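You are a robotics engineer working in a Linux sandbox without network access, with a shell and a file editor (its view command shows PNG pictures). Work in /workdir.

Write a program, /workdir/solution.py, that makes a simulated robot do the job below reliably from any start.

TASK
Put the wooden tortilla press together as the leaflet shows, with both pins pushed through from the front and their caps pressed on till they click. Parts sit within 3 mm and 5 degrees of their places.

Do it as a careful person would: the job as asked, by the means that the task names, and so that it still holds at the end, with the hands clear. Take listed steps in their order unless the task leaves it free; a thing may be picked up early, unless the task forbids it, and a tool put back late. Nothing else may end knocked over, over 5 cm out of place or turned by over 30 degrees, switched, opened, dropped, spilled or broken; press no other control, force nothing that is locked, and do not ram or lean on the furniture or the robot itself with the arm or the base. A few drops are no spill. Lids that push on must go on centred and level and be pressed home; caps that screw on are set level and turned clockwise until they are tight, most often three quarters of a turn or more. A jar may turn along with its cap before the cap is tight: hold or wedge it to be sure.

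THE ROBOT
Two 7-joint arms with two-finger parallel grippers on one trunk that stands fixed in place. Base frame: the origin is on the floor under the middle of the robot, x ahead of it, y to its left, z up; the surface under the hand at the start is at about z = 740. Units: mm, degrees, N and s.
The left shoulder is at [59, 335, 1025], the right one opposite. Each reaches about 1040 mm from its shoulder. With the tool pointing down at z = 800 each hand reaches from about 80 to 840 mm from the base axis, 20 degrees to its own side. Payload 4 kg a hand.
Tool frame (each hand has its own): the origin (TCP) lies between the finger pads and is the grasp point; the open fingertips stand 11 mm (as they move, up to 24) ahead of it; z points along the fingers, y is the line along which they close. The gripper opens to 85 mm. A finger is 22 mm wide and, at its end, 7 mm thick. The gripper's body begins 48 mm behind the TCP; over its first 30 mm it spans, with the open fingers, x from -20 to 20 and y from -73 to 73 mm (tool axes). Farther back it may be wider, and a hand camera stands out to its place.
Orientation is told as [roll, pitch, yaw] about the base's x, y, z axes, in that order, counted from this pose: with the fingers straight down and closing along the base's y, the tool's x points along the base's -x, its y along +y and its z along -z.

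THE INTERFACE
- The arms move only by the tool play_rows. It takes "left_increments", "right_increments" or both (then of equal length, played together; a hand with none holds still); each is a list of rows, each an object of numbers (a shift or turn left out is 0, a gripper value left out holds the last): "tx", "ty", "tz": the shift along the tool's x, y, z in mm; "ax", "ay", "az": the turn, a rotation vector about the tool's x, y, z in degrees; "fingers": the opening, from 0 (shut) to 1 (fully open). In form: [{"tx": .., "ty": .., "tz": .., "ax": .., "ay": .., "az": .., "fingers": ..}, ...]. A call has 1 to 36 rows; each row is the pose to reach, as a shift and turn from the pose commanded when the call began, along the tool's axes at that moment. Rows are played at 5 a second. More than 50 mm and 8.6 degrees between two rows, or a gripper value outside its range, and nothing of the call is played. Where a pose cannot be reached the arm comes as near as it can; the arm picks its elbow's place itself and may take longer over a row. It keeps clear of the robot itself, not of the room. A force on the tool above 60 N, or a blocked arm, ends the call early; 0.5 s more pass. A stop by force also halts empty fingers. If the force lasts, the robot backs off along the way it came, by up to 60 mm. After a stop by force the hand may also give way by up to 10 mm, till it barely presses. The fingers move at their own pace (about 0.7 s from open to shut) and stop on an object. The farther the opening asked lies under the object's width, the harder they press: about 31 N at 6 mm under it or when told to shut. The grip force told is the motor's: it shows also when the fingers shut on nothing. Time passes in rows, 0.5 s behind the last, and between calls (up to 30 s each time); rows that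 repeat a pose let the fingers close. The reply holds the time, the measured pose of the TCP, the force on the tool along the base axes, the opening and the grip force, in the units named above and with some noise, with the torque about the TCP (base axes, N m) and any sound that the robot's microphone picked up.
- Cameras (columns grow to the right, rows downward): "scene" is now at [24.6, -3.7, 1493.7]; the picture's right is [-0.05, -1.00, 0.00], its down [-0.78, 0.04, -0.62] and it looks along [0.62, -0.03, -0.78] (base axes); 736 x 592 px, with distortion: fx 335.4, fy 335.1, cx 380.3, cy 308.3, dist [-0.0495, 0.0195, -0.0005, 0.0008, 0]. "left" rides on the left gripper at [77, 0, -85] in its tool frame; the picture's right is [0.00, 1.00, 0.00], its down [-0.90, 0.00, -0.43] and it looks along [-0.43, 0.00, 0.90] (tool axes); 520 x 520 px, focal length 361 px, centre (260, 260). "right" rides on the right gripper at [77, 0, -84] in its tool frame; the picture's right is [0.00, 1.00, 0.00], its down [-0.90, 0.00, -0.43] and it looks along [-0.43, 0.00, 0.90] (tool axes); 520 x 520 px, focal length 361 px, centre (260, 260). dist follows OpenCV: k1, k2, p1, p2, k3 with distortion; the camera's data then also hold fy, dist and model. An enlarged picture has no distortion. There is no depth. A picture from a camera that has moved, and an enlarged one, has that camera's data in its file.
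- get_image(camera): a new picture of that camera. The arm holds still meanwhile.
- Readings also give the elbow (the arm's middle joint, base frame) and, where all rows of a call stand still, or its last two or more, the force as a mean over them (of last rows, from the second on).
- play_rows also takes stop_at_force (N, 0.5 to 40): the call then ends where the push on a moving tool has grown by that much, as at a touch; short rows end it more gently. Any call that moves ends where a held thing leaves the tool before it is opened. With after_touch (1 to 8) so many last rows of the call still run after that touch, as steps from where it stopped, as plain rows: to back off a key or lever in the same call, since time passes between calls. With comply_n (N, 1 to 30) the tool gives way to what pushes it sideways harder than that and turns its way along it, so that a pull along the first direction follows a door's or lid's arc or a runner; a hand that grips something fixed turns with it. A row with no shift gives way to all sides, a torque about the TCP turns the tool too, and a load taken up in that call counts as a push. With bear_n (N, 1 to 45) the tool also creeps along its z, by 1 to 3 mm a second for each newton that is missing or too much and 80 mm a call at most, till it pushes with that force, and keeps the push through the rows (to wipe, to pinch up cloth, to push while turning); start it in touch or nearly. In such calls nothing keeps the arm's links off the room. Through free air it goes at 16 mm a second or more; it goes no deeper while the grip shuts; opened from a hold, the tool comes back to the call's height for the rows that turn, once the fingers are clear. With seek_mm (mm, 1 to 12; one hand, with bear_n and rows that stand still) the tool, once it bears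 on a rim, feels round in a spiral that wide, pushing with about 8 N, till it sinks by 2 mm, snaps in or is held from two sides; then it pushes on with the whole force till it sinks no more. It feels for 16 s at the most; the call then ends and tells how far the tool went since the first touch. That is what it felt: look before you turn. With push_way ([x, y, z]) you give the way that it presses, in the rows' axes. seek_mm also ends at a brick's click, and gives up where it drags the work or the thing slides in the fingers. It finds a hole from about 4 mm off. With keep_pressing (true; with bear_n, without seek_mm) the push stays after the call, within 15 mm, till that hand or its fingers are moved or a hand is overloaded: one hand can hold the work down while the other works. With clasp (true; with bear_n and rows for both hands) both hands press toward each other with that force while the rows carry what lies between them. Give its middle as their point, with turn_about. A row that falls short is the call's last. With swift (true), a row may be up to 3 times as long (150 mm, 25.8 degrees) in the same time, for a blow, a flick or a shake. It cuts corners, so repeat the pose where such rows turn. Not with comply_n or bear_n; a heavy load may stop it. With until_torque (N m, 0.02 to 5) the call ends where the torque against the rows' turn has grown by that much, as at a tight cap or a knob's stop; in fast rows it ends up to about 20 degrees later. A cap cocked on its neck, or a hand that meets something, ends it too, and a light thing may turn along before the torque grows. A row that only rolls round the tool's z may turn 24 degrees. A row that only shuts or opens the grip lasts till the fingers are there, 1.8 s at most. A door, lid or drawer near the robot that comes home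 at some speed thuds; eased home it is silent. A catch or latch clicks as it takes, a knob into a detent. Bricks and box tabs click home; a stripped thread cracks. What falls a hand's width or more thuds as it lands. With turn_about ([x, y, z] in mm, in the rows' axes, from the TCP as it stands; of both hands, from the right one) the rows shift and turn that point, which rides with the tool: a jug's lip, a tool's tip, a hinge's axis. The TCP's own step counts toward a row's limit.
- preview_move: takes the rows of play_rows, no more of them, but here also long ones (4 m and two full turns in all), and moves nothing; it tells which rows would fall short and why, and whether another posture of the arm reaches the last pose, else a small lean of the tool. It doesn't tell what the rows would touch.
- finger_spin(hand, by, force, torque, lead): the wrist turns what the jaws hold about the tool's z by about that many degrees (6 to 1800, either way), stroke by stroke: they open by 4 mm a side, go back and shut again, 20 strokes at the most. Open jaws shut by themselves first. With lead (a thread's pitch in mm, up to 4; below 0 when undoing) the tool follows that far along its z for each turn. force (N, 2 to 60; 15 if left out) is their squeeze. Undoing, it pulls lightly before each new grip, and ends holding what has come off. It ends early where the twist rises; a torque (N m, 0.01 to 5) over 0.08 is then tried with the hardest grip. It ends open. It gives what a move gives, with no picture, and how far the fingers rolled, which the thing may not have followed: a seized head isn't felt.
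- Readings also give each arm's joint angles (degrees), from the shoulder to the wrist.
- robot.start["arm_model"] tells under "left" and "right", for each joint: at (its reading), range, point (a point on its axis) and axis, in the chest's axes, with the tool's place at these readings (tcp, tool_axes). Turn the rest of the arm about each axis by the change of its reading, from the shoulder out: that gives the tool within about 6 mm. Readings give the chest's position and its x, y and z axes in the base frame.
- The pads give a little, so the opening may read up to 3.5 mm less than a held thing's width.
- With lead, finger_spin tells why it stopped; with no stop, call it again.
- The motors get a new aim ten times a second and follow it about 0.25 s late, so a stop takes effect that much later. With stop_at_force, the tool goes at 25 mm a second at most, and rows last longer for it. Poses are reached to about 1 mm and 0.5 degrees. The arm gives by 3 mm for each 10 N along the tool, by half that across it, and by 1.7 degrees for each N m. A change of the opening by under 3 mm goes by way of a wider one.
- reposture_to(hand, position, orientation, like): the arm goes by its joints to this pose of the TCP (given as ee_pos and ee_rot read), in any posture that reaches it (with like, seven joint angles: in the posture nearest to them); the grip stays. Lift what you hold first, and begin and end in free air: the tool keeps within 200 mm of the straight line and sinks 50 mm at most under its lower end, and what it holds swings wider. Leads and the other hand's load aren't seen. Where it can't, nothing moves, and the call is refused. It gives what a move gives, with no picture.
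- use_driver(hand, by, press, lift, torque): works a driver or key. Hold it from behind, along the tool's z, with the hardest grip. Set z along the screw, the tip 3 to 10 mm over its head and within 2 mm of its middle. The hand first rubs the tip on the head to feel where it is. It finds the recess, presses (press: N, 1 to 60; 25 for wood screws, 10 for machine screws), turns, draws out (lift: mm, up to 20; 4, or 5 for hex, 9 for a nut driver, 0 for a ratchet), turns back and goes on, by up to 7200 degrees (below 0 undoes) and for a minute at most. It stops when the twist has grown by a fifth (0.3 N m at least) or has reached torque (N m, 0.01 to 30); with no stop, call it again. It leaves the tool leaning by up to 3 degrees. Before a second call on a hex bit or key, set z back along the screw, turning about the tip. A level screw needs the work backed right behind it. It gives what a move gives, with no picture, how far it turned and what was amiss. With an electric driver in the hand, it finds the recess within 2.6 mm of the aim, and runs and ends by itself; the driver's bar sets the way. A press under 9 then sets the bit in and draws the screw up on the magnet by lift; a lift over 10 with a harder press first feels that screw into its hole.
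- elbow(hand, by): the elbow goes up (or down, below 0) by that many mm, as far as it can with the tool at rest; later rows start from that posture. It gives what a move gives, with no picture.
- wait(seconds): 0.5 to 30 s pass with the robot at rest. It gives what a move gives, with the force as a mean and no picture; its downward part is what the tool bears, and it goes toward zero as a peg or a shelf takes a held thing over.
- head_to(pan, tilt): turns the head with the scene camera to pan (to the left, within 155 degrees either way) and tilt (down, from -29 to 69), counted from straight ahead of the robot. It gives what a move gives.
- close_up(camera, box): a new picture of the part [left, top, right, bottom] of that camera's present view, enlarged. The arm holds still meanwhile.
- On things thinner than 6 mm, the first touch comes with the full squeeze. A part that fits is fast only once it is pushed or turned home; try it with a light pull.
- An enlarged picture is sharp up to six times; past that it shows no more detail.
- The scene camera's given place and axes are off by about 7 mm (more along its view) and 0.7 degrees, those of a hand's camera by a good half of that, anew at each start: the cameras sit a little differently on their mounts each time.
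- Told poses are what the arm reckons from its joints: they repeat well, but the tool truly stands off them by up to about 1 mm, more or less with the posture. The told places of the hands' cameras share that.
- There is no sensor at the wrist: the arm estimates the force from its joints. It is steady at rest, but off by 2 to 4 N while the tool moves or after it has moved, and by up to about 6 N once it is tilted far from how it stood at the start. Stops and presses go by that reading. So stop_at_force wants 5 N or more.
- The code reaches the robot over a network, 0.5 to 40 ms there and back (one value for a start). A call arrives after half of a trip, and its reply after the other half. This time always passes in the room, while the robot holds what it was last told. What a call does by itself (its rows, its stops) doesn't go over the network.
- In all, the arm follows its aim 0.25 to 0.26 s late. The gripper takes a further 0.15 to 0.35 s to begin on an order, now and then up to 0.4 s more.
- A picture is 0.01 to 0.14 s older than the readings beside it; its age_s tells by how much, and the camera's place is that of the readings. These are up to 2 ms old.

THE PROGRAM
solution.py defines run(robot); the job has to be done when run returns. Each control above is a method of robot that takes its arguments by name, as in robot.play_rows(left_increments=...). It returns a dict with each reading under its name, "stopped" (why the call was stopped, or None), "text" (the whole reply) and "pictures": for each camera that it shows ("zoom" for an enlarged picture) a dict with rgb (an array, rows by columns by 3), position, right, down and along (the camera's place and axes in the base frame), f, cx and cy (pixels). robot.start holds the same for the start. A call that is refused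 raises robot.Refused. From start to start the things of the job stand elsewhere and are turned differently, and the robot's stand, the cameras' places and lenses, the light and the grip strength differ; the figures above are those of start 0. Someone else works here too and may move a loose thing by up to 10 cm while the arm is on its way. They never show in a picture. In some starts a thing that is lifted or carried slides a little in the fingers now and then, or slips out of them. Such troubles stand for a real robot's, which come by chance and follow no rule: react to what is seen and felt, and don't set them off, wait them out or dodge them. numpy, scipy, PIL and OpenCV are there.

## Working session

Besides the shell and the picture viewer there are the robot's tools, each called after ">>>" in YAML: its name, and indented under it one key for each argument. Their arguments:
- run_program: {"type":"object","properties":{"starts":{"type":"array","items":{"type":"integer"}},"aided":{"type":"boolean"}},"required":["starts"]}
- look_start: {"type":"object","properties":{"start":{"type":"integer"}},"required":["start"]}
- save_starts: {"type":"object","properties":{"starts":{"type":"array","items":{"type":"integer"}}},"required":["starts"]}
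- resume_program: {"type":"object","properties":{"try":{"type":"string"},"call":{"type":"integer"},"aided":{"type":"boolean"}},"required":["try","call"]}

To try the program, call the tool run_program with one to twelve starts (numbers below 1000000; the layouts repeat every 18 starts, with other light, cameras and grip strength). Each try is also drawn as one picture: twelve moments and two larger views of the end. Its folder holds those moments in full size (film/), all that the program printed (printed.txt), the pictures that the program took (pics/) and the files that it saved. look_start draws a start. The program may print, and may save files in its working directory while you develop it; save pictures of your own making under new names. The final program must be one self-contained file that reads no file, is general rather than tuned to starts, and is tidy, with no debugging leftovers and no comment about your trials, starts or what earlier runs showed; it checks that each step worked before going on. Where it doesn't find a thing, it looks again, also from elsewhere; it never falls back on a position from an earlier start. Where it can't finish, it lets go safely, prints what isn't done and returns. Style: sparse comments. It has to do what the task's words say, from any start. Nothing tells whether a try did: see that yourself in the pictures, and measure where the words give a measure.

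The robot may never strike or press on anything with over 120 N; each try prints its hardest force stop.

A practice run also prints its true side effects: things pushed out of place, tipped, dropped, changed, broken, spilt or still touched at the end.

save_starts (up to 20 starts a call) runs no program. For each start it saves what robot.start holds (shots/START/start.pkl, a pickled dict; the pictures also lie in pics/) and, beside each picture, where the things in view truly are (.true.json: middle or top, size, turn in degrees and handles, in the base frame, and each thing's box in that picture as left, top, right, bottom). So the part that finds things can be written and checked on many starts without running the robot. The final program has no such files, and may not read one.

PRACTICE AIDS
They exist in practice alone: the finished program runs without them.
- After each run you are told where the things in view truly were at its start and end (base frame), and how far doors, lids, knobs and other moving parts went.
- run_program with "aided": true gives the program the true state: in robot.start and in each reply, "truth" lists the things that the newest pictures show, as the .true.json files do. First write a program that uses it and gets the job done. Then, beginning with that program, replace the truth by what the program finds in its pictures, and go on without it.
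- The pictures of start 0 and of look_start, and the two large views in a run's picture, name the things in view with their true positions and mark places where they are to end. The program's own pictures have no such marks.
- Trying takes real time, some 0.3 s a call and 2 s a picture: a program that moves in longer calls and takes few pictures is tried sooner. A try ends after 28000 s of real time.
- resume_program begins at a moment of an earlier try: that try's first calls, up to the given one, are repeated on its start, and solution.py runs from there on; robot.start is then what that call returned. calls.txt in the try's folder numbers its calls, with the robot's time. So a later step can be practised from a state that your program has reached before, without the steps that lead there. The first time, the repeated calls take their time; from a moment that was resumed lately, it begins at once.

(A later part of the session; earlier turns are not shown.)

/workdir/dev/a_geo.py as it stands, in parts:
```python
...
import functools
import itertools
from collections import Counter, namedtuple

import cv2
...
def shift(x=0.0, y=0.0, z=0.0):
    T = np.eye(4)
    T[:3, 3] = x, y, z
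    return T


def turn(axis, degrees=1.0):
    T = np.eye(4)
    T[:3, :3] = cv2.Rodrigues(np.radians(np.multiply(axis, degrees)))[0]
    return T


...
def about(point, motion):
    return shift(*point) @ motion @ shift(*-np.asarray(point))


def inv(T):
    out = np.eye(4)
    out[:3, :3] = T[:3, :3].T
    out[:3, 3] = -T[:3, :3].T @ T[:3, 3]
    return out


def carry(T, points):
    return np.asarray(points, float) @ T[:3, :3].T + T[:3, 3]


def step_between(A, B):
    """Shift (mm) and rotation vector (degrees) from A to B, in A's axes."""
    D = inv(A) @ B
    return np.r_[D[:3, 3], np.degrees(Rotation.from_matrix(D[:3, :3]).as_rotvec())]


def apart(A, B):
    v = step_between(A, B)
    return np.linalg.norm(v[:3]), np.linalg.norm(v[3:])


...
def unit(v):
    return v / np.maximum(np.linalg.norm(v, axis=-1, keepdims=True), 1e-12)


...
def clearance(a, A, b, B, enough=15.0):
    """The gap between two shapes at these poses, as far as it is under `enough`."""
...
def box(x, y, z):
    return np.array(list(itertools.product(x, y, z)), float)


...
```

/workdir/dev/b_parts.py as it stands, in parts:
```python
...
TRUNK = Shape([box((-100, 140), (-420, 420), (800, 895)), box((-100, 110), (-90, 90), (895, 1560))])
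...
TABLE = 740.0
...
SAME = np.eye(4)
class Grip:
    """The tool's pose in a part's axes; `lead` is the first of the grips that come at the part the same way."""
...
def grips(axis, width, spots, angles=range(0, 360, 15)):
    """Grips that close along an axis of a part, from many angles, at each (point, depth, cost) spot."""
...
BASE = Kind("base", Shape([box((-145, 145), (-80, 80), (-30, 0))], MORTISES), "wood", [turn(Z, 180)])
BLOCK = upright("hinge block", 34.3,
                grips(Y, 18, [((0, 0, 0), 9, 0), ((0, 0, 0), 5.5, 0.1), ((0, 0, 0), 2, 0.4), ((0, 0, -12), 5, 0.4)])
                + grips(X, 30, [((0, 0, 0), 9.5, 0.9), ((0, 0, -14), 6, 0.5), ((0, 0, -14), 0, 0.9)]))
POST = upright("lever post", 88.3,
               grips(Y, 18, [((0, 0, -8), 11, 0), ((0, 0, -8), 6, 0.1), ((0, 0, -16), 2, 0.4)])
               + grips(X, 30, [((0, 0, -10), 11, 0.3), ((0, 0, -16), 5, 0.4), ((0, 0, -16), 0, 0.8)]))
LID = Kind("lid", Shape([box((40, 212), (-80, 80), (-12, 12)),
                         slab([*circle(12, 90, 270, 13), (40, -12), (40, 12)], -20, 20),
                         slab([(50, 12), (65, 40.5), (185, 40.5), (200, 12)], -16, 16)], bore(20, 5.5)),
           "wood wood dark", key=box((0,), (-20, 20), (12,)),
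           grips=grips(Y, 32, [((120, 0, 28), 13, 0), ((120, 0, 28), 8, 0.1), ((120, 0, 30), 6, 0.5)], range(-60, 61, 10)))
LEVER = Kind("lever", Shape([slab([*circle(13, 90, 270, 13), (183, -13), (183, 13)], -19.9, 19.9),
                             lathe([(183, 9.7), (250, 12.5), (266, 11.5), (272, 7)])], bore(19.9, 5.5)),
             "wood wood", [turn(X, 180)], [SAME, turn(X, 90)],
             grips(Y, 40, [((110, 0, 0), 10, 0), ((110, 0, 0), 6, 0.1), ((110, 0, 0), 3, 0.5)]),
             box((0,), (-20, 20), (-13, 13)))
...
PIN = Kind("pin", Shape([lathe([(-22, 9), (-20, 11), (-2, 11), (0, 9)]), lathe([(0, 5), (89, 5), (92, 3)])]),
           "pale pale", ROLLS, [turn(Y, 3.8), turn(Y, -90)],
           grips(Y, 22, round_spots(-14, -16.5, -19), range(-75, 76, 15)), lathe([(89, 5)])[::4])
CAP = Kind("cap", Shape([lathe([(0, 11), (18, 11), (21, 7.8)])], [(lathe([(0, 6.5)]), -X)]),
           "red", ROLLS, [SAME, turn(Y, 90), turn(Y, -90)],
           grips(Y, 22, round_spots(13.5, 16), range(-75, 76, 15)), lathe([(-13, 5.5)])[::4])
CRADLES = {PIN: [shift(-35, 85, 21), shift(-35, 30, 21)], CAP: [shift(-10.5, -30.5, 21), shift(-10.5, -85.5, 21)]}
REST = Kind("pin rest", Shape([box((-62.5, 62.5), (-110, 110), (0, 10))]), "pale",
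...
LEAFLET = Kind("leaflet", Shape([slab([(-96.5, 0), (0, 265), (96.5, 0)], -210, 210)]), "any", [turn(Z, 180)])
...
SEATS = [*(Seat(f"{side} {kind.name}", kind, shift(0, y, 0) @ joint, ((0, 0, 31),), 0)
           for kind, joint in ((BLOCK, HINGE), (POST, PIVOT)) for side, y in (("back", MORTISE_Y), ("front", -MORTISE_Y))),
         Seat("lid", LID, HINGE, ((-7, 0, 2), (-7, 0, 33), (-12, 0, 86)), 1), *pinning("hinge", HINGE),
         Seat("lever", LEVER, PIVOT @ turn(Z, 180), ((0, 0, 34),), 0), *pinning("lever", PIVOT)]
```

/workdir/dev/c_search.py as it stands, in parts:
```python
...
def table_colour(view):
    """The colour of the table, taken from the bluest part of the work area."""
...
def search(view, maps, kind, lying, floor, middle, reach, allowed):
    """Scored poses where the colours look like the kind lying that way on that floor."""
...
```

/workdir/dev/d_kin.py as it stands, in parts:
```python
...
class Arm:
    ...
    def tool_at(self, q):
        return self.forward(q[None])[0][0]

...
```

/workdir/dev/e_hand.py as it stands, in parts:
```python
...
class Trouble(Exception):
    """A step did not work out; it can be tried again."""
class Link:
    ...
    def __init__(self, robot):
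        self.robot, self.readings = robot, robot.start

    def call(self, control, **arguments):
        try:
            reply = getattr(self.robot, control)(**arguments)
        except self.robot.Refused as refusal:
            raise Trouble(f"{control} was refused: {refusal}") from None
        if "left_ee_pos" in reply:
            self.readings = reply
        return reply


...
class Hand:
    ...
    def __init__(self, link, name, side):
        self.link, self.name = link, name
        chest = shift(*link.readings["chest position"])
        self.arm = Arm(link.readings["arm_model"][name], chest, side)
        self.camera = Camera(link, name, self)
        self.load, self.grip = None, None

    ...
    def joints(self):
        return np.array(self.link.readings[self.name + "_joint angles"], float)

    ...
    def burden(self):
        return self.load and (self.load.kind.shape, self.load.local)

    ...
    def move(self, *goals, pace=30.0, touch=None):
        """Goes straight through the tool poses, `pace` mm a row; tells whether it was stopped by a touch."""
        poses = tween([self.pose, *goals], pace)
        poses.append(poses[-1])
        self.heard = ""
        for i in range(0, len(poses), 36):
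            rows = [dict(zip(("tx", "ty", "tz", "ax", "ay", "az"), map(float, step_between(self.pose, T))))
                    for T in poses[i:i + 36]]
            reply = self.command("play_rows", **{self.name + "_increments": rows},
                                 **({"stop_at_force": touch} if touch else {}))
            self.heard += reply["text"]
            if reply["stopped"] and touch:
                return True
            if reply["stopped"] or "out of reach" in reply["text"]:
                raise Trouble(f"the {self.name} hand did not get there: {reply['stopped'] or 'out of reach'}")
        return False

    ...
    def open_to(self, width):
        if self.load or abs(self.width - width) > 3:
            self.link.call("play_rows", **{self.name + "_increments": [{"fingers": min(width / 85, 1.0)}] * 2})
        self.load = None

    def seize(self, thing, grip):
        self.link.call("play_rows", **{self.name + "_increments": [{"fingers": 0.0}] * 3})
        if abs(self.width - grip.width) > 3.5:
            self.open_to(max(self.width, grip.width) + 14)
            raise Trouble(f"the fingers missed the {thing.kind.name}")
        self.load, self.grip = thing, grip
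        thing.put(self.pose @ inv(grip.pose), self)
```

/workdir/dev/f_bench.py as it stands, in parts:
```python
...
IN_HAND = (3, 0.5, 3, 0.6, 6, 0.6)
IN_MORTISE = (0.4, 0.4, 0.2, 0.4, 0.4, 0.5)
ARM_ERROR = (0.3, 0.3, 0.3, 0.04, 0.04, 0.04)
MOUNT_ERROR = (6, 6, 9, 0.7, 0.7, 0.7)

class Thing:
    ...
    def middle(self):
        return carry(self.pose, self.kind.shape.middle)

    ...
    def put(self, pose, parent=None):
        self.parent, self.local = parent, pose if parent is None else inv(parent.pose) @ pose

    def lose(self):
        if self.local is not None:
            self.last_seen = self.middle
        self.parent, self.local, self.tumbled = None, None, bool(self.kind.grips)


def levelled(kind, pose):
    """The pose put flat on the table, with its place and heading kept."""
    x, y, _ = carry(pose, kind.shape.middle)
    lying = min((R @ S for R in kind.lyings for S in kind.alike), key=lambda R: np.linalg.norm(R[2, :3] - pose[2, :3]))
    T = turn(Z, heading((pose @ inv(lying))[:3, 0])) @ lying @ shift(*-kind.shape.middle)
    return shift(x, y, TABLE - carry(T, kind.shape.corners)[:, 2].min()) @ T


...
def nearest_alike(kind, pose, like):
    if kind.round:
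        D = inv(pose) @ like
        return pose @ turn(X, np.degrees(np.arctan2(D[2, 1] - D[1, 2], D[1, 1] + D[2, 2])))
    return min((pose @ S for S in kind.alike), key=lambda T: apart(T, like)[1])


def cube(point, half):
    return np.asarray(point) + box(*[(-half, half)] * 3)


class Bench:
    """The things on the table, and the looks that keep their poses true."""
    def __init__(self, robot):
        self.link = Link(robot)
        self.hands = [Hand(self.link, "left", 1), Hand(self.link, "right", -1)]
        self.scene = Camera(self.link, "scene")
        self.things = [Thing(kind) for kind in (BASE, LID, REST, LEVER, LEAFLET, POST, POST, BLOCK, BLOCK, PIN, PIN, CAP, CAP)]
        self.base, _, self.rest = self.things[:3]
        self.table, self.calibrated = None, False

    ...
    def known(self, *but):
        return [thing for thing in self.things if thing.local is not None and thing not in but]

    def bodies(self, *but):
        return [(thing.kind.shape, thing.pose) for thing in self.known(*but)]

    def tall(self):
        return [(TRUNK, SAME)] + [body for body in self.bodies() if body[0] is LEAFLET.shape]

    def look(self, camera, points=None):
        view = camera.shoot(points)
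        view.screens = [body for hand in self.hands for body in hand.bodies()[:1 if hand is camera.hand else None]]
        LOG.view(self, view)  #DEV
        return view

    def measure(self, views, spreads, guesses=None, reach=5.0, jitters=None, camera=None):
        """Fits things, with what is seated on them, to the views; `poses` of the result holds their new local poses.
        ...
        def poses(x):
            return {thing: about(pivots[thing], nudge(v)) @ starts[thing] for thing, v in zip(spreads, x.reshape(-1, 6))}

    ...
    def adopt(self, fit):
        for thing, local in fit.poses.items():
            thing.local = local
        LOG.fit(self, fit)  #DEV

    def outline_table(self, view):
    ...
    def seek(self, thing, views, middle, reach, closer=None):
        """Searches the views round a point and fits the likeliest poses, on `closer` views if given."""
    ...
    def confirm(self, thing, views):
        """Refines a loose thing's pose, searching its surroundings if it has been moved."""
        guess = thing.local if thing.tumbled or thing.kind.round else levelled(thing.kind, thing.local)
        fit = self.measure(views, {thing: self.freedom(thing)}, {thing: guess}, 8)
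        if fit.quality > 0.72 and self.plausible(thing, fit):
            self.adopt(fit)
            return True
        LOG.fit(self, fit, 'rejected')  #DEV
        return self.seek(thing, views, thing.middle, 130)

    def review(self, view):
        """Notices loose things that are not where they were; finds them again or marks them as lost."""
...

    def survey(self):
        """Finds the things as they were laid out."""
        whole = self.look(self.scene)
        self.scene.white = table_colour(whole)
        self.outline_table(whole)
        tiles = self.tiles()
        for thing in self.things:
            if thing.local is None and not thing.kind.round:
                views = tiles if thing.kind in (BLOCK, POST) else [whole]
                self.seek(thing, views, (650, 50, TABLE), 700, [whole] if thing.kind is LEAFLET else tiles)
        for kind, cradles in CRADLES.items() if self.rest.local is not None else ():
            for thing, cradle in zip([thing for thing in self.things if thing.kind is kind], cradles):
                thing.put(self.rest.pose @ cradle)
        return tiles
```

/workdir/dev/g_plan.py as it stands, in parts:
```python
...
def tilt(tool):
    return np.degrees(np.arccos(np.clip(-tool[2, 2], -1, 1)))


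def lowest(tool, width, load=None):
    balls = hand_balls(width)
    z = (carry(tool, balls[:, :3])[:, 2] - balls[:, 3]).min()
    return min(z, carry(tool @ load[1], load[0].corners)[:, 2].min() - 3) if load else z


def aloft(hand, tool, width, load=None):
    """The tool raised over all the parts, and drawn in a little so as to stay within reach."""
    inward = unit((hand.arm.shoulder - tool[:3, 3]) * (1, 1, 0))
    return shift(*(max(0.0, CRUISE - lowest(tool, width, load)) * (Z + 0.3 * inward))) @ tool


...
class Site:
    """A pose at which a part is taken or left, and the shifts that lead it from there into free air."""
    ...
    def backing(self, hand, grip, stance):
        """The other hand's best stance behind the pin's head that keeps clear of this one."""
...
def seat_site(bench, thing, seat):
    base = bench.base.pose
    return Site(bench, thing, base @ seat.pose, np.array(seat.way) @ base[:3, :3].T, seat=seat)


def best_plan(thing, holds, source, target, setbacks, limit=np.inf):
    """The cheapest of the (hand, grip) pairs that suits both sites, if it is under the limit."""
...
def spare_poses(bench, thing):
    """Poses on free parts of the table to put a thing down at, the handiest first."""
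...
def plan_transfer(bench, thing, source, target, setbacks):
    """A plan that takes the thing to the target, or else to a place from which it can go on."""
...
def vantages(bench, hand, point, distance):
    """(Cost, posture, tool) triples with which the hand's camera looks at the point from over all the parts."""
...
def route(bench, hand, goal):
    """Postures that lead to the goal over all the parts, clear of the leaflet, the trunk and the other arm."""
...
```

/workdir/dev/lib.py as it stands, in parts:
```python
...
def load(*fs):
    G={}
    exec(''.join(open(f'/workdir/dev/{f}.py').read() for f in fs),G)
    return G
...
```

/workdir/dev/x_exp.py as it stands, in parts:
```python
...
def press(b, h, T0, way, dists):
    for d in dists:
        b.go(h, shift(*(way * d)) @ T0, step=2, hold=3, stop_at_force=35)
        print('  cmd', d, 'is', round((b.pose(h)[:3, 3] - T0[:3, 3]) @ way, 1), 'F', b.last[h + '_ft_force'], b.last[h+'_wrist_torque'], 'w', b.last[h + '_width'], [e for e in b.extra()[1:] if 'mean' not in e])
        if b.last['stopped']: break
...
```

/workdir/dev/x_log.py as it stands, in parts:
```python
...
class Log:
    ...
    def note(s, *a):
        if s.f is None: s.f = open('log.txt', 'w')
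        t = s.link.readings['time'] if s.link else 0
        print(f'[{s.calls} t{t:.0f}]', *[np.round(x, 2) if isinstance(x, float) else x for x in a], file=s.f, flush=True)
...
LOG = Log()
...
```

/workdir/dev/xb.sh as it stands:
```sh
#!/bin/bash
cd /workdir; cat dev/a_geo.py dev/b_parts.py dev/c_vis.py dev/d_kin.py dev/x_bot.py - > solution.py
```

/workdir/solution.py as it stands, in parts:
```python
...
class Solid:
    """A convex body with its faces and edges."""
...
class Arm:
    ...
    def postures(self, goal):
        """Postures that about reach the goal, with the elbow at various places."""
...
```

```bash
cd /workdir/dev; python3 - <<'E'
s=open('f_bench.py').read()
a=s.index("    def survey(self):")
s=s[:a]+'''    def survey(self, things):
        """Finds these things as they were laid out."""
        whole = self.look(self.scene)
        self.scene.white = table_colour(whole)
        self.outline_table(whole)
        tiles = self.tiles()
        for thing in things:
            views = tiles if thing.kind in (BLOCK, POST) else [whole]
            self.seek(thing, views, (650, 50, TABLE), 700, [whole] if thing.kind is LEAFLET else tiles)

    def stock_rest(self):
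        """Expects the pins and caps in the cradles of their rest."""
        for kind, cradles in CRADLES.items() if self.rest.local is not None else ():
            for thing, cradle in zip([thing for thing in self.things if thing.kind is kind], cradles):
                thing.put(self.rest.pose @ cradle)
'''
s=s.replace("self.base, _, self.rest = self.things[:3]","self.base, _, self.rest, _, self.leaflet = self.things[:5]")
s=s.replace("return [(TRUNK, SAME)] + [body for body in self.bodies() if body[0] is LEAFLET.shape]","return [(TRUNK, SAME)] + [(LEAFLET.shape, thing.pose) for thing in self.known() if thing is self.leaflet]")
s=s.replace("IN_MORTISE = (0.4, 0.4, 0.2, 0.4, 0.4, 0.5)\n","NUDGED = (4, 4, 0.4, 0.1, 0.1, 2)\nIN_SEAT = (2, 2, 1.5, 1.2, 1.2, 1.2)\n")
s=s.replace("MOUNT_ERROR = (6","SCENE_ERROR = (1, 1, 1.5, 0.04, 0.04, 0.1)\nMOUNT_ERROR = (6")
open('f_bench.py','w').write(s)

s=open('e_hand.py').read()
s=s.replace("self.robot, self.readings = robot, robot.start","self.robot, self.readings, self.clicks = robot, robot.start, 0")
s=s.replace("""            self.readings = reply
""","""            self.readings = reply
        self.clicks += bool(re.search(r"heard:.*(snap|click)", reply["text"]))
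""")
s=s.replace("""        self.heard = ""\n""","").replace("""            self.heard += reply["text"]\n""","")
s=s.replace("self.load, self.grip = None, None","self.load, self.grip, self.escape = None, None, []")
open('e_hand.py','w').write(s)
s=open('a_geo.py').read()
s=s.replace("import itertools\n","import itertools\nimport re\n")
open('a_geo.py','w').write(s)
s=open('b_parts.py').read()
s=s.replace("CRADLES = {","SHALLOW_GRIPS = grips(Y, 22, [((11, 0, 0), 0.2, 0)], [0])\nCRADLES = {")
open('b_parts.py','w').write(s)
E
cat > h_job.py <<'E'


# ---------------------------------------------------------------- the job

def offset_from(seat_pose, thing):
    """How far (mm, in the base's axes) and by how many degrees a thing is off a pose given in the base's axes."""
    pose = inv(thing.base.pose) @ thing.pose
    return pose[:3, 3] - seat_pose[:3, 3], apart(pose, nearest_alike(thing.kind, seat_pose, pose))[1]


class Job:
    def __init__(self, robot):
        self.bench = Bench(robot)
        self.base, self.hands = self.bench.base, self.bench.hands
        self.filled, self.setbacks = {}, Counter()

    # ------------------------------------------------------------ getting about

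    def travel(self, hand, posture, tool=None):
        if np.abs(posture - hand.joints).max() > 2:
            *stops, _ = route(self.bench, hand, posture)
            for stop in stops:
                hand.swing(stop)
            hand.swing(posture, tool)

    def enter(self, hand, leg):
        self.travel(hand, leg.postures[-1], leg.poses[-1])

    def park(self, *hands):
        for hand in hands:
            if np.linalg.norm(hand.pose[:3, 3] - hand.arm.tool_at(PARK)[:3, 3]) > 40:
                self.travel(hand, np.r_[PARK[:6], np.clip(hand.joints[6], -140, 140)])

    def leave(self, hand):
        """Takes the hand's way out into free air."""
        poses, hand.escape = hand.escape, []
        if poses:
            hand.move(*poses, pace=22)

    def let_go(self, hand, parent=None):
        thing, width = hand.load, hand.grip.width + 8
        thing.put(thing.pose, parent)
        hand.open_to(width)
        back = hand.pose @ shift(0, 0, -70)
        hand.escape = [back, aloft(hand, back, width)]
        self.leave(hand)

    # ------------------------------------------------------------ getting ready

    def calibrate(self, hand):
        """Measures the mount of a hand's camera from unlike views of the base."""
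        bench, views, tools = self.bench, [], []
        self.park(bench.other(hand))
        for distance in (320, 200, 320, 200):
            def price(vantage):
                cost, posture, tool = vantage
                novelty = min((apart(tool, T)[1] for T in tools), default=0)
                return cost + np.abs(posture - hand.joints).max() / 120 - min(novelty, 90) / 35

            options = vantages(bench, hand, self.base.pose[:3, 3], distance)
            if not options:
                raise Trouble(f"the {hand.name} camera can't be brought over the base")
            _, posture, tool = min(options, key=price)
            self.travel(hand, posture, tool)
            views.append(bench.look(hand.camera))
            tools.append(tool)
            if len(views) == 1 and not bench.seek(self.base, views, self.base.middle, 140):
                raise Trouble(f"the {hand.name} camera did not see the base")
        fit = bench.measure(views, {self.base: (12, 12, 0.5, 0.1, 0.1, 3)}, {self.base: levelled(BASE, self.base.pose)},
                            14, [ARM_ERROR] * 4, hand.camera)
        LOG.note('calibrated', hand.name, fit.x[-6:], fit.doubt[-6:], fit.x[6:-6].reshape(-1, 6).std(0))  #DEV
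        if (fit.hits < 0.5 * fit.count).any():
            LOG.fit(bench, fit, 'rejected')  #DEV
            raise Trouble(f"the {hand.name} camera's views of the base disagree")
        bench.adopt(fit)
        hand.camera.mount = fit.mount

    def calibrate_scene(self):
        bench, true = self.bench, self.base.pose
        view = bench.look(bench.scene, cube(true[:3, 3], 130))
        if not bench.seek(self.base, [view], self.base.middle, 60):
            raise Trouble("the scene camera did not see the base")
        seen = self.base.pose
        self.base.put(true)
        if apart(seen, true)[0] > 45:
            raise Trouble("the base was moved while the cameras were measured")
        bench.scene.mount = inv(view.told) @ true @ inv(seen) @ view.told @ bench.scene.mount
        fit = bench.measure([view], {self.base: np.zeros(6)}, reach=3, camera=bench.scene)
        bench.scene.mount = fit.mount
        LOG.note('calibrated scene', step_between(SAME, fit.mount), fit.doubt[-6:], fit.quality)  #DEV

    def prepare(self):
        bench = self.bench
        bench.calibrated = False
        self.park(*self.hands)
        bench.survey([self.base, bench.leaflet])
        if self.base.local is None:
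            raise Trouble("the base was not found")
        for hand in self.hands:
            self.calibrate(hand)
        self.park(*self.hands)
        self.calibrate_scene()
        bench.calibrated = True
        bench.survey([thing for thing in bench.things if thing is not self.base and not thing.kind.round])
        bench.stock_rest()
        self.choose_front()

    def choose_front(self):
        """The base is alike at both ends: its front is the side towards the robot, or else the handier side."""
        true = self.base.pose
        facing = true[:2, 1] @ unit(true[:2, 3])
        if abs(facing) < 0.3:
            facing = -true[1, 1]
        self.base.put(true @ turn(Z, 180 * (facing < 0)))

    # ------------------------------------------------------------ finding and taking parts

    def find(self, thing):
        """Looks for a lost thing: round where it was, all over the table, and then from the hands."""
        bench = self.bench
        self.park(*self.hands)
        spots = [self.base.pose[:3, 3] + (110, 0, 0), *box((400, 700), (-350, 0, 350), (TABLE,))]
        if thing.last_seen is not None:
            spots.insert(0, np.r_[thing.last_seen[:2], TABLE + 20])
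            reach = 110 + thing.kind.shape.radius
            if bench.seek(thing, [bench.look(bench.scene, cube(spots[0], reach))], spots[0], reach):
                return
        if bench.seek(thing, bench.tiles(), (600, 30, TABLE), 650):
            return
        for spot in spots:
            options = [(*vantage, hand) for hand in self.hands for vantage in vantages(bench, hand, spot, 330)]
            if options:
                _, posture, tool, hand = min(options, key=lambda option: option[0])
                self.park(bench.other(hand))
                self.travel(hand, posture, tool)
                if bench.seek(thing, [bench.look(hand.camera)], spot, 260):
                    return
        raise Trouble(f"a {thing.kind.name} was not found")

    def source(self, thing):
        """The site where a loose thing is taken."""
        pose, axes = inv(self.base.pose) @ thing.pose, self.base.pose[:3, :3]
        for seat in SEATS:
            aside = (inv(seat.pose) @ pose)[:3, 3]
            if thing.kind is seat.kind and seat.kind.round and np.linalg.norm(aside[1:]) < 4 and abs(aside[0]) < 94:
                way = np.array(seat.way) + seat.pose[:3, 3] - pose[:3, 3]
                if seat.kind is PIN or abs(aside[0]) < 14:
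                    return Site(self.bench, thing, thing.pose, way @ axes.T, taken=True)
        rise = 90 if clearance(thing.kind.shape, pose, BASE.shape, SAME) < 10 else 35
        return Site(self.bench, thing, thing.pose, [rise * Z], taken=True)

    def take(self, plan):
        """Looks at the thing from above and grips it; tells whether things were still as planned."""
        bench, (_, thing, hand, grip, stance, *_) = self.bench, plan
        self.park(bench.other(hand))
        hand.open_to(grip.width + 16)
        self.enter(hand, stance.empty)
        planned = {other: other.pose for other in bench.known()}
        bench.review(bench.look(bench.scene))
        if thing.local is not None and apart(thing.pose, planned[thing])[0] < 60:
            view = bench.look(hand.camera, cube(thing.middle, thing.kind.shape.radius + 25) if thing.tumbled else None)
            if not bench.confirm(thing, [view]):
                thing.lose()
        if any(other.local is None or moved(other.kind, other.pose, pose) for other, pose in planned.items()):
            LOG.note('things changed')  #DEV
            return False
        change = nearest_alike(thing.kind, thing.pose, planned[thing]) @ inv(planned[thing])
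        hand.escape = [change @ T for T in stance.empty.poses]
        hand.move(hand.escape[0], pace=20)
        if hand.move(change @ stance.tool, pace=5, touch=12):
            raise Trouble(f"the fingers met something on the way to the {thing.kind.name}")
        hand.seize(thing, grip)
        hand.escape = [change @ T for T in stance.laden.poses]
        return True

    def cradled(self, thing):
        rest = self.bench.rest
        return thing.kind is CAP and rest.local is not None and any(
            np.linalg.norm(thing.pose[:3, 3] - (rest.pose @ cradle)[:3, 3]) < 12 for cradle in CRADLES[CAP])

    def uncradle(self, cap):
        """A cradle lets the fingers reach only the top half of a cap, so the cap is slid out of it first."""
        site = Site(self.bench, cap, cap.pose, [5 * Z], taken=True, level=True)
        plan = best_plan(cap, itertools.product(self.hands, SHALLOW_GRIPS), site, site, self.setbacks)
        if plan is None:
            raise Trouble("no hand reaches the cap")
        self.hold = plan.hand, plan.grip.lead
        if self.take(plan):
            hand, tool, ahead = plan.hand, plan.hand.pose, 30 * cap.pose[:3, 0] * (1, 1, 0)
            hand.move(shift(0, 0, 1.5) @ tool, shift(*ahead + 1.5 * Z) @ tool, shift(*ahead) @ tool, pace=4)
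            self.let_go(hand)

    def put_down(self, hand, stance):
        thing = hand.load
        self.enter(hand, stance.laden)
        hand.escape = stance.laden.poses
        hand.move(shift(0, 0, 14) @ stance.tool, pace=15)
        hand.move(shift(0, 0, -1) @ stance.tool, pace=2, touch=8)
        self.let_go(hand)
        thing.tumbled = False

    # ------------------------------------------------------------ fitting parts

    def press_views(self, hand, scene=True):
        bench = self.bench
        views = [bench.look(hand.camera)]
        if scene:
            views.append(bench.look(bench.scene, carry(self.base.pose, box((-150, 150), (-90, 90), (-30, 70)))))
        return views, [ARM_ERROR, SCENE_ERROR][:len(views)]

    def gauge(self, hand, scene=True):
        """Measures where the base stands and how the load lies in the fingers."""
        bench, thing = self.bench, hand.load
        views, jitters = self.press_views(hand, scene)
        spreads = {self.base: NUDGED, thing: IN_HAND}
        fit = bench.measure(views, spreads, None, 5, jitters)
        if not scene and fit.share[:2].min() < 0.6:
            LOG.fit(bench, fit, 'rejected')  #DEV
            return self.gauge(hand)
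        if fit.share[0] < 0.5:
            LOG.fit(bench, fit, 'rejected')  #DEV
            if not bench.seek(self.base, [bench.look(bench.scene)], self.base.middle, 140, views):
                raise Trouble("the base is not where it was")
            fit = bench.measure(views, spreads, None, 5, jitters)
        if fit.share[1] < 0.6:
            LOG.fit(bench, fit, 'rejected')  #DEV
            down = unit((hand.pose[2, :3] * (-1, 0, -1)))
            slips = [shift(*(slide * down)) @ about((0, 0, 12), turn(Y, swing))
                     for slide in (0, 7) for swing in (0, 7, -7, 16, -16, 28, -28)]
            fits = [bench.measure(views, spreads, {self.base: fit.poses[self.base], thing: slip @ thing.local}, 6, jitters)
                    for slip in slips]
            fit = max(fits, key=lambda fit: fit.share[1])
        if fit.share[1] < 0.4:
            raise Trouble(f"the {thing.kind.name} could not be made out in the fingers")
        bench.adopt(fit)

    def install(self, hand, seat, stance):
        """Carries the load to its seat, fits it, lets go and checks how it sits."""
        thing = hand.load
        for _ in range(3):
            planned = self.base.pose
            if stance.backing:
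                self.bench.other(hand).open_to(0)
                self.enter(self.bench.other(hand), stance.backing.empty)
            self.enter(hand, stance.laden)
            self.gauge(hand, scene=False)
            if not moved(BASE, self.base.pose, planned):
                break
            stance = seat_site(self.bench, thing, seat).stance(hand, hand.grip)
            if stance is None:
                raise Trouble(f"the {seat.name} can no longer be reached with this grip")
        else:
            raise Trouble("the base keeps moving")
        fitting = Fitting(self, hand, seat, inv(planned) @ stance.tool @ inv(hand.grip.pose))
        if stance.backing:
            fitting.cap([inv(planned) @ T for T in (stance.backing.tool, *stance.backing.empty.poses)])
        else:
            {LID: fitting.lay, LEVER: fitting.lay, PIN: fitting.pin}.get(seat.kind, fitting.sink)()
        self.let_go(hand, self.base)
        self.leave(self.bench.other(hand))
        self.verify(hand, thing, seat)

    def verify(self, hand, thing, seat):
        views, jitters = self.press_views(hand)
        fit = self.bench.measure(views, {self.base: NUDGED, thing: IN_SEAT}, None, 5, jitters)
        self.bench.adopt(fit)
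        LOG.note('VERIFY', seat.name, *misfit(seat, thing.local), fit.share[1])  #DEV
        if fit.share[1] < 0.4 and fit.count[:, 1].sum() > 15:
            thing.lose()
            raise Trouble(f"the {seat.name} is not in its seat")
        if not sits(seat, thing.local):
            thing.put(thing.pose)
            thing.tumbled = True
            raise Trouble(f"the {seat.name} does not sit right")
        self.filled[seat.name] = thing

    def advance(self, seat):
        """Takes one step towards filling the seat."""
        bench = self.bench
        parts = [thing for thing in bench.things if thing.kind is seat.kind and thing.parent is None]
        for thing in parts:
            if thing.local is None:
                self.find(thing)
        parts = ([thing for thing in parts if thing.tumbled or thing is self.begun] or parts)
        if all(map(self.cradled, parts)):
            self.begun = min(parts, key=lambda cap: abs(cap.middle[1]))
            return self.uncradle(self.begun)
        plans = [plan_transfer(bench, thing, self.source(thing), seat_site(bench, thing, seat), self.setbacks)
                 for thing in parts if not self.cradled(thing)]
        plan = min(filter(None, plans), key=lambda plan: plan.cost, default=None)
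        if plan is None:
            raise Trouble(f"there is no way to bring the {seat.name} to its seat")
        LOG.note('PLAN', seat.name, plan.hand.name, plan.cost, 'tilts', tilt(plan.source.tool), tilt(plan.target.tool), 'grip', plan.grip.pose[:3, 3], plan.grip.pose[:3, 0], 'via' * bool(plan.onward))  #DEV
        self.begun, self.hold = plan.thing, (plan.hand, plan.grip.lead)
        if self.take(plan):
            self.leave(plan.hand)
            if plan.onward:
                self.put_down(plan.hand, plan.target)
            else:
                self.install(plan.hand, seat, plan.target)

    # ------------------------------------------------------------ setbacks

    def unload(self, hand):
        """Puts what the hand holds down on a free part of the table."""
        thing = hand.load
        grip = Grip(inv(thing.local), hand.grip.width)
        for pose in spare_poses(self.bench, thing):
            stance = Site(self.bench, thing, pose).stance(hand, grip)
            if stance:
                return self.put_down(hand, stance)
        raise Trouble(f"there is no room to put the {thing.kind.name} down")

    def recover(self):
        """Gets the hands clear and empty, and looks at what has changed."""
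        bench = self.bench
        for hand in sorted(self.hands, key=lambda hand: hand.load is None):
            self.leave(hand)
            if lowest(hand.pose, hand.width, hand.burden()) < CRUISE - 15:
                hand.move(aloft(hand, hand.pose, hand.width, hand.burden()), pace=20)
        for hand in self.hands:
            if hand.load:
                self.park(bench.other(hand))
                self.unload(hand)
        self.park(*self.hands)
        if bench.calibrated:
            bench.review(bench.look(bench.scene))

    def run(self):
        steps, self.begun, self.hold, ready = Counter(), None, None, False
        while len(self.filled) < len(SEATS):
            seat = next(seat for seat in SEATS if seat.name not in self.filled)
            steps[seat.name] += 1
            if steps[seat.name] > 12:
                break
            try:
                if not ready:
                    self.prepare()
                    ready = True
                self.advance(seat)
            except Trouble as trouble:
                print(f"Setback with the {seat.name}: {trouble}.")
                LOG.note('TROUBLE', trouble)  #DEV
                self.setbacks[self.hold] += 1
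                for _ in range(3):
                    try:
                        self.recover()
                        break
                    except Trouble as further:
                        LOG.note('TROUBLE in recovery', further)  #DEV
        self.park(*self.hands)
        missing = [seat.name for seat in SEATS if seat.name not in self.filled]
        print("Not done: " + ", ".join(missing) + "." if missing else "The press is assembled.")


def run(robot):
    Job(robot).run()
E
python3 - <<'E'
s=open('/workdir/dev/h_job.py').read()
a=s.index("def offset_from"); b=s.index("class Job:")
s=s[:a]+'''def moved(kind, pose, before):
    """Whether a thing is so far from where it was that plans made round it are void."""
    pose = nearest_alike(kind, pose, before)
    return np.linalg.norm(carry(pose, kind.shape.corners) - carry(before, kind.shape.corners), axis=1).max() > 9


def misfit(seat, pose):
    """By how many mm along the base's axes, and by how many degrees, a pose on the base is off the seat."""
    return pose[:3, 3] - seat.pose[:3, 3], apart(pose, nearest_alike(seat.kind, seat.pose, pose))[1]


def sits(seat, pose):
    offset, angle = misfit(seat, pose)
    return (np.abs(offset) < (2, 8 if seat.kind is PIN else 2.5, 2)).all() and angle < (6 if seat.kind is CAP else 3.5)


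class Fitting:
    """The moves that bring a held part from over its seat into it; offsets are in the base's axes."""

    def __init__(self, job, hand, seat, goal):
        self.job, self.hand, self.seat, self.goal = job, hand, seat, goal
        self.hover = np.array(seat.way[seat.hover], float)

    def aim(self, offset):
        return self.job.base.pose @ shift(*offset) @ self.goal @ inv(self.hand.load.local)

    def offset(self):
        return misfit(self.seat, inv(self.job.base.pose) @ self.hand.load.pose)[0]

    def go(self, *offsets, pace=2.5, touch=None):
        hand = self.hand
        inside = np.linalg.norm(offsets[-1]) < np.linalg.norm(self.hover) - 5
        hand.escape = [self.aim(offset) for offset in self.seat.way[0 if inside else self.seat.hover:]]
        hand.escape.append(aloft(hand, hand.escape[-1], hand.width, hand.burden()))
        stopped = hand.move(*map(self.aim, offsets), pace=pace, touch=touch)
        LOG.note('   go', np.array(offsets[-1], float), 'at', self.offset(), 'F', hand.force @ self.job.base.pose[:3, :3], stopped)  #DEV
        return stopped

    def approach(self):
        if self.go(*self.seat.way[self.seat.hover:][::-1], pace=5, touch=12):
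            raise Trouble(f"something is in the way of the {self.seat.name}")

    def line_up(self):
        """Hovers before the seat till a look shows the part well in line."""
        for _ in range(3):
            self.job.gauge(self.hand)
            error = np.linalg.norm(self.offset() - self.hover)
            self.go(self.hover)
            if error < 3:
                break

    def sink(self):
        """Lowers a block or post into its mortise."""
        self.approach()
        for dx, dy in ((0, 0), (0, 0), (1.5, 0), (-1.5, 0), (0, 1.5), (0, -1.5)):
            self.line_up()
            self.go((dx, dy, 25), (dx, dy, -2), touch=11)
            if 1.5 < self.offset()[2] < 19:
                self.go((0, 0, -2), pace=2, touch=14)
            if self.offset()[2] < 1.5:
                return
            self.go(self.hover, pace=6)
        raise Trouble(f"the {self.seat.name} would not go into its mortise")

    def lay(self):
        """Lowers the lid or the lever between its cheeks and brings its bore in line with theirs."""
        self.approach()
        for dy in (0, 0, 1, -1):
            self.line_up()
            self.go(self.hover + dy * Y, (self.hover[0], dy, 2.5), touch=10)
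            self.job.gauge(self.hand)
            if abs(self.offset()[2] - 2.5) < 3:
                self.go((0, 0, 2), (0, 0, -1), pace=2, touch=9)
                return
            self.hand.move(shift(0, 0, self.hover[2]) @ self.hand.pose, pace=6)
        raise Trouble(f"the {self.seat.name} would not go between its cheeks")

    def pin(self):
        """Pushes a pin through the bores, looking after each stage: a blocked pin only slides the press."""
        self.approach()
        self.line_up()
        asides = [(0, 0), (0, 0), (0, 1.5), (0, -1.5), (1.5, 0), (-1.5, 0)]
        for stage in (-84, -64, -22, 0.7):
            for dx, dz in asides:
                start = self.offset()[1]
                self.go((dx, start, dz), (dx, stage, dz), touch=14)
                self.job.gauge(self.hand)
                if self.offset()[1] > stage - 2.5:
                    break
                self.go(self.offset() - 9 * Y)
            else:
                raise Trouble(f"the {self.seat.name} would not go through")

    def cap(self, backing):
        """Presses a cap on till it clicks, while the other hand backs the pin's head."""
        job, other, link = self.job, self.job.bench.other(self.hand), self.hand.link
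        behind, *way = (job.base.pose @ T for T in backing)
        other.escape = way
        if other.move(*way[1::-1], pace=5, touch=12):
            raise Trouble("something is in the way behind the pin")
        other.move(behind, pace=2, touch=10)
        self.approach()
        for dx, dz in ((0, 0), (0, 0), (0, 1.5), (0, -1.5), (1.5, 0), (-1.5, 0)):
            self.line_up()
            clicks, pushed = link.clicks, 0
            self.go((dx, 16, dz), (dx, 0, dz), touch=16)
            while link.clicks == clicks and pushed < 14:
                pushed += 3.5
                self.hand.move(shift(*(-3.5 * job.base.pose[:3, 1])) @ self.hand.pose, pace=1.5)
                LOG.note('   push', pushed, 'at', self.offset(), 'F', self.hand.force @ job.base.pose[:3, :3])  #DEV
            self.hand.move(shift(*(pushed * job.base.pose[:3, 1])) @ self.hand.pose, pace=3)
            if link.clicks > clicks:
                return
            self.go(self.hover)
        raise Trouble(f"the {self.seat.name} did not click")


'''+s[b:]
open('/workdir/dev/h_job.py','w').write(s)
E
cat > build.py <<'E'
import sys
final='final' in sys.argv
parts=['a_geo','b_parts','c_vis','c_search','d_kin','e_hand','f_bench','g_plan','h_job']+([] if final else ['x_log'])
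s=''.join(open(f'/workdir/dev/{p}.py').read() for p in parts)
if final: s=''.join(l for l in s.splitlines(True) if not l.rstrip().endswith('#DEV'))
compile(s,'solution.py','exec')
open('/workdir/solution.py','w').write(s); print(len(s.splitlines()),'lines')
E
python3 build.py; python3 -m pyflakes /workdir/solution.py 2>&1 | head
```

```text
1915 lines
python3.13: No module named pyflakes
```

```bash
cd /workdir/dev; cat >> x_log.py <<'E'
import zlib, base64, traceback
cv2.setNumThreads(1)
RESUME = None
def _dump(job):
    b = job.bench; T = b.things
    st = dict(LOG.start); st['pictures'] = {k: {**p, 'rgb': np.zeros_like(p['rgb'])} for k, p in st['pictures'].items()}
    d = dict(start=st, things=[(t.local, t.parent is b.base, t.tumbled, t.last_seen) for t in T], table=b.table.points, calls=LOG.calls, n=LOG.n,
             cams=[(c.mount, c.white) for c in (b.scene, b.hands[0].camera, b.hands[1].camera)], filled={k: T.index(t) for k, t in job.filled.items()},
             begun=job.begun and T.index(job.begun), readings={k: v for k, v in b.link.readings.items() if k != 'pictures'})
    os.makedirs('state', exist_ok=True); open(f'state/{LOG.calls}.z', 'wb').write(zlib.compress(pickle.dumps(d)))
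_advance = Job.advance
def _adv(self, seat):
    LOG.note('=== ADVANCE', seat.name, 'real', round(time.time() - LOG.t0), 'cpu', round(time.process_time())); _dump(self); return _advance(self, seat)
Job.advance = _adv
def run(robot):
    LOG.start = robot.start
    try:
        if RESUME:
            d = pickle.loads(zlib.decompress(base64.b64decode(RESUME))); LOG.start = d['start']; LOG.calls = d['calls']; LOG.n = d['n']
            class R:
                start = d['start']
                def __getattr__(s, k): return getattr(robot, k)
            job = Job(R()); b = job.bench; b.link.readings = d['readings']; b.table = Solid(d['table']); b.calibrated = True
            for t, (l, p, tu, ls) in zip(b.things, d['things']): t.local, t.parent, t.tumbled, t.last_seen = l, b.base if p else None, tu, ls
            for c, (m, w) in zip((b.scene, b.hands[0].camera, b.hands[1].camera), d['cams']): c.mount, c.white = m, w
            job.filled = {k: b.things[i] for k, i in d['filled'].items()}; job.begun = d['begun'] and b.things[d['begun']]
            job.prepare = lambda: None
        else: job = Job(robot)
        job.run()
    except Exception:
        LOG.note(traceback.format_exc()); print(traceback.format_exc()[-900:])
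    LOG.note('END real', round(time.time() - LOG.t0), 'cpu', round(time.process_time()))
E
python3 - <<'E'
s=open('h_job.py').read()
s=s.replace("        self.filled, self.setbacks = {}, Counter()\n","        self.filled, self.setbacks = {}, Counter()\n        self.begun, self.hold = None, None\n")
s=s.replace("steps, self.begun, self.hold, ready = Counter(), None, None, False","steps, ready = Counter(), False")
open('h_job.py','w').write(s)
E
cat > build.py <<'E'
import sys,glob,base64,builtins,symtable
final='final' in sys.argv
parts=['a_geo','b_parts','c_vis','c_search','d_kin','e_hand','f_bench','g_plan','h_job']+([] if final else ['x_log'])
s=''.join(open(f'/workdir/dev/{p}.py').read() for p in parts)
if final: s=''.join(l for l in s.splitlines(True) if not l.rstrip().endswith('#DEV'))
if 'resume' in sys.argv:
    f,=glob.glob(f'/workdir/runs/{sys.argv[2]}*/state/{sys.argv[3]}.z'); s+=f"RESUME = {base64.b64encode(open(f,'rb').read())!r}\n"
if 'extra' in sys.argv: s+=open('/workdir/dev/x_extra.py').read()
top=symtable.symtable(s,'solution.py','exec'); names={x.get_name() for x in top.get_symbols() if x.is_assigned() or x.is_imported()}|set(dir(builtins))
def walk(t):
    for x in t.get_symbols():
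        if x.is_global() and x.is_referenced() and x.get_name() not in names: print('UNDEFINED',x.get_name(),'in',t.get_name())
    for c in t.get_children(): walk(c)
walk(top)
open('/workdir/solution.py','w').write(s); print(len(s.splitlines()),'lines')
E
python3 build.py
```

```text
1948 lines
```

>>> run_program:
  starts: [0]
  aided: true

```text
start 0: the program ran to its end; ended at 711 s after 365 calls; force stops 0; side effects: none; picture: runs/012_start0/film.png
truly, at the start (base frame, mm): wooden press base middle [550.0, 79.0, 755.0], turned 68.0 degrees; short hinge block middle [437.0, 422.0, 765.0], turned 44.0 degrees; tall lever post middle [514.0, 294.0, 792.0], turned 92.0 degrees; short hinge block middle [670.0, 359.0, 765.0], turned -4.0 degrees; tall lever post middle [729.0, 344.0, 792.0], turned 138.0 degrees; wooden press lid middle [700.0, -411.0, 766.0], turned 55.0 degrees; wooden press lever middle [773.0, 54.0, 753.0], turned 85.0 degrees; wooden hinge pin middle [454.0, -211.0, 761.0], turned -85.0 degrees; wooden hinge pin middle [459.0, -266.0, 761.0], turned -85.0 degrees; pin cap middle [464.0, -326.0, 761.0], turned -85.0 degrees; pin cap middle [469.0, -381.0, 761.0], turned -85.0 degrees; pin rest middle [461.0, -296.0, 750.0], turned -85.0 degrees
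truly, at the end (base frame, mm): wooden press base middle [549.0, 79.0, 755.0], turned 68.0 degrees; short hinge block middle [619.0, 175.0, 773.0], turned -112.0 degrees; tall lever post middle [535.0, -38.0, 800.0], turned 68.0 degrees; short hinge block middle [564.0, 197.0, 773.0], turned -112.0 degrees; tall lever post middle [479.0, -16.0, 800.0], turned 68.0 degrees; wooden press lid middle [554.0, 93.0, 796.0], turned -111.0 degrees; wooden press lever middle [556.0, 93.0, 836.0], turned -112.0 degrees; wooden hinge pin middle [587.0, 187.0, 782.0], turned -111.0 degrees; wooden hinge pin middle [503.0, -25.0, 835.0], turned -112.0 degrees; pin cap middle [639.0, 167.0, 782.0], turned -111.0 degrees; pin cap middle [554.0, -46.0, 835.0], turned -112.0 degrees
Setback with the front hinge block: the hinge block could not be made out in the fingers.
The press is assembled.
```

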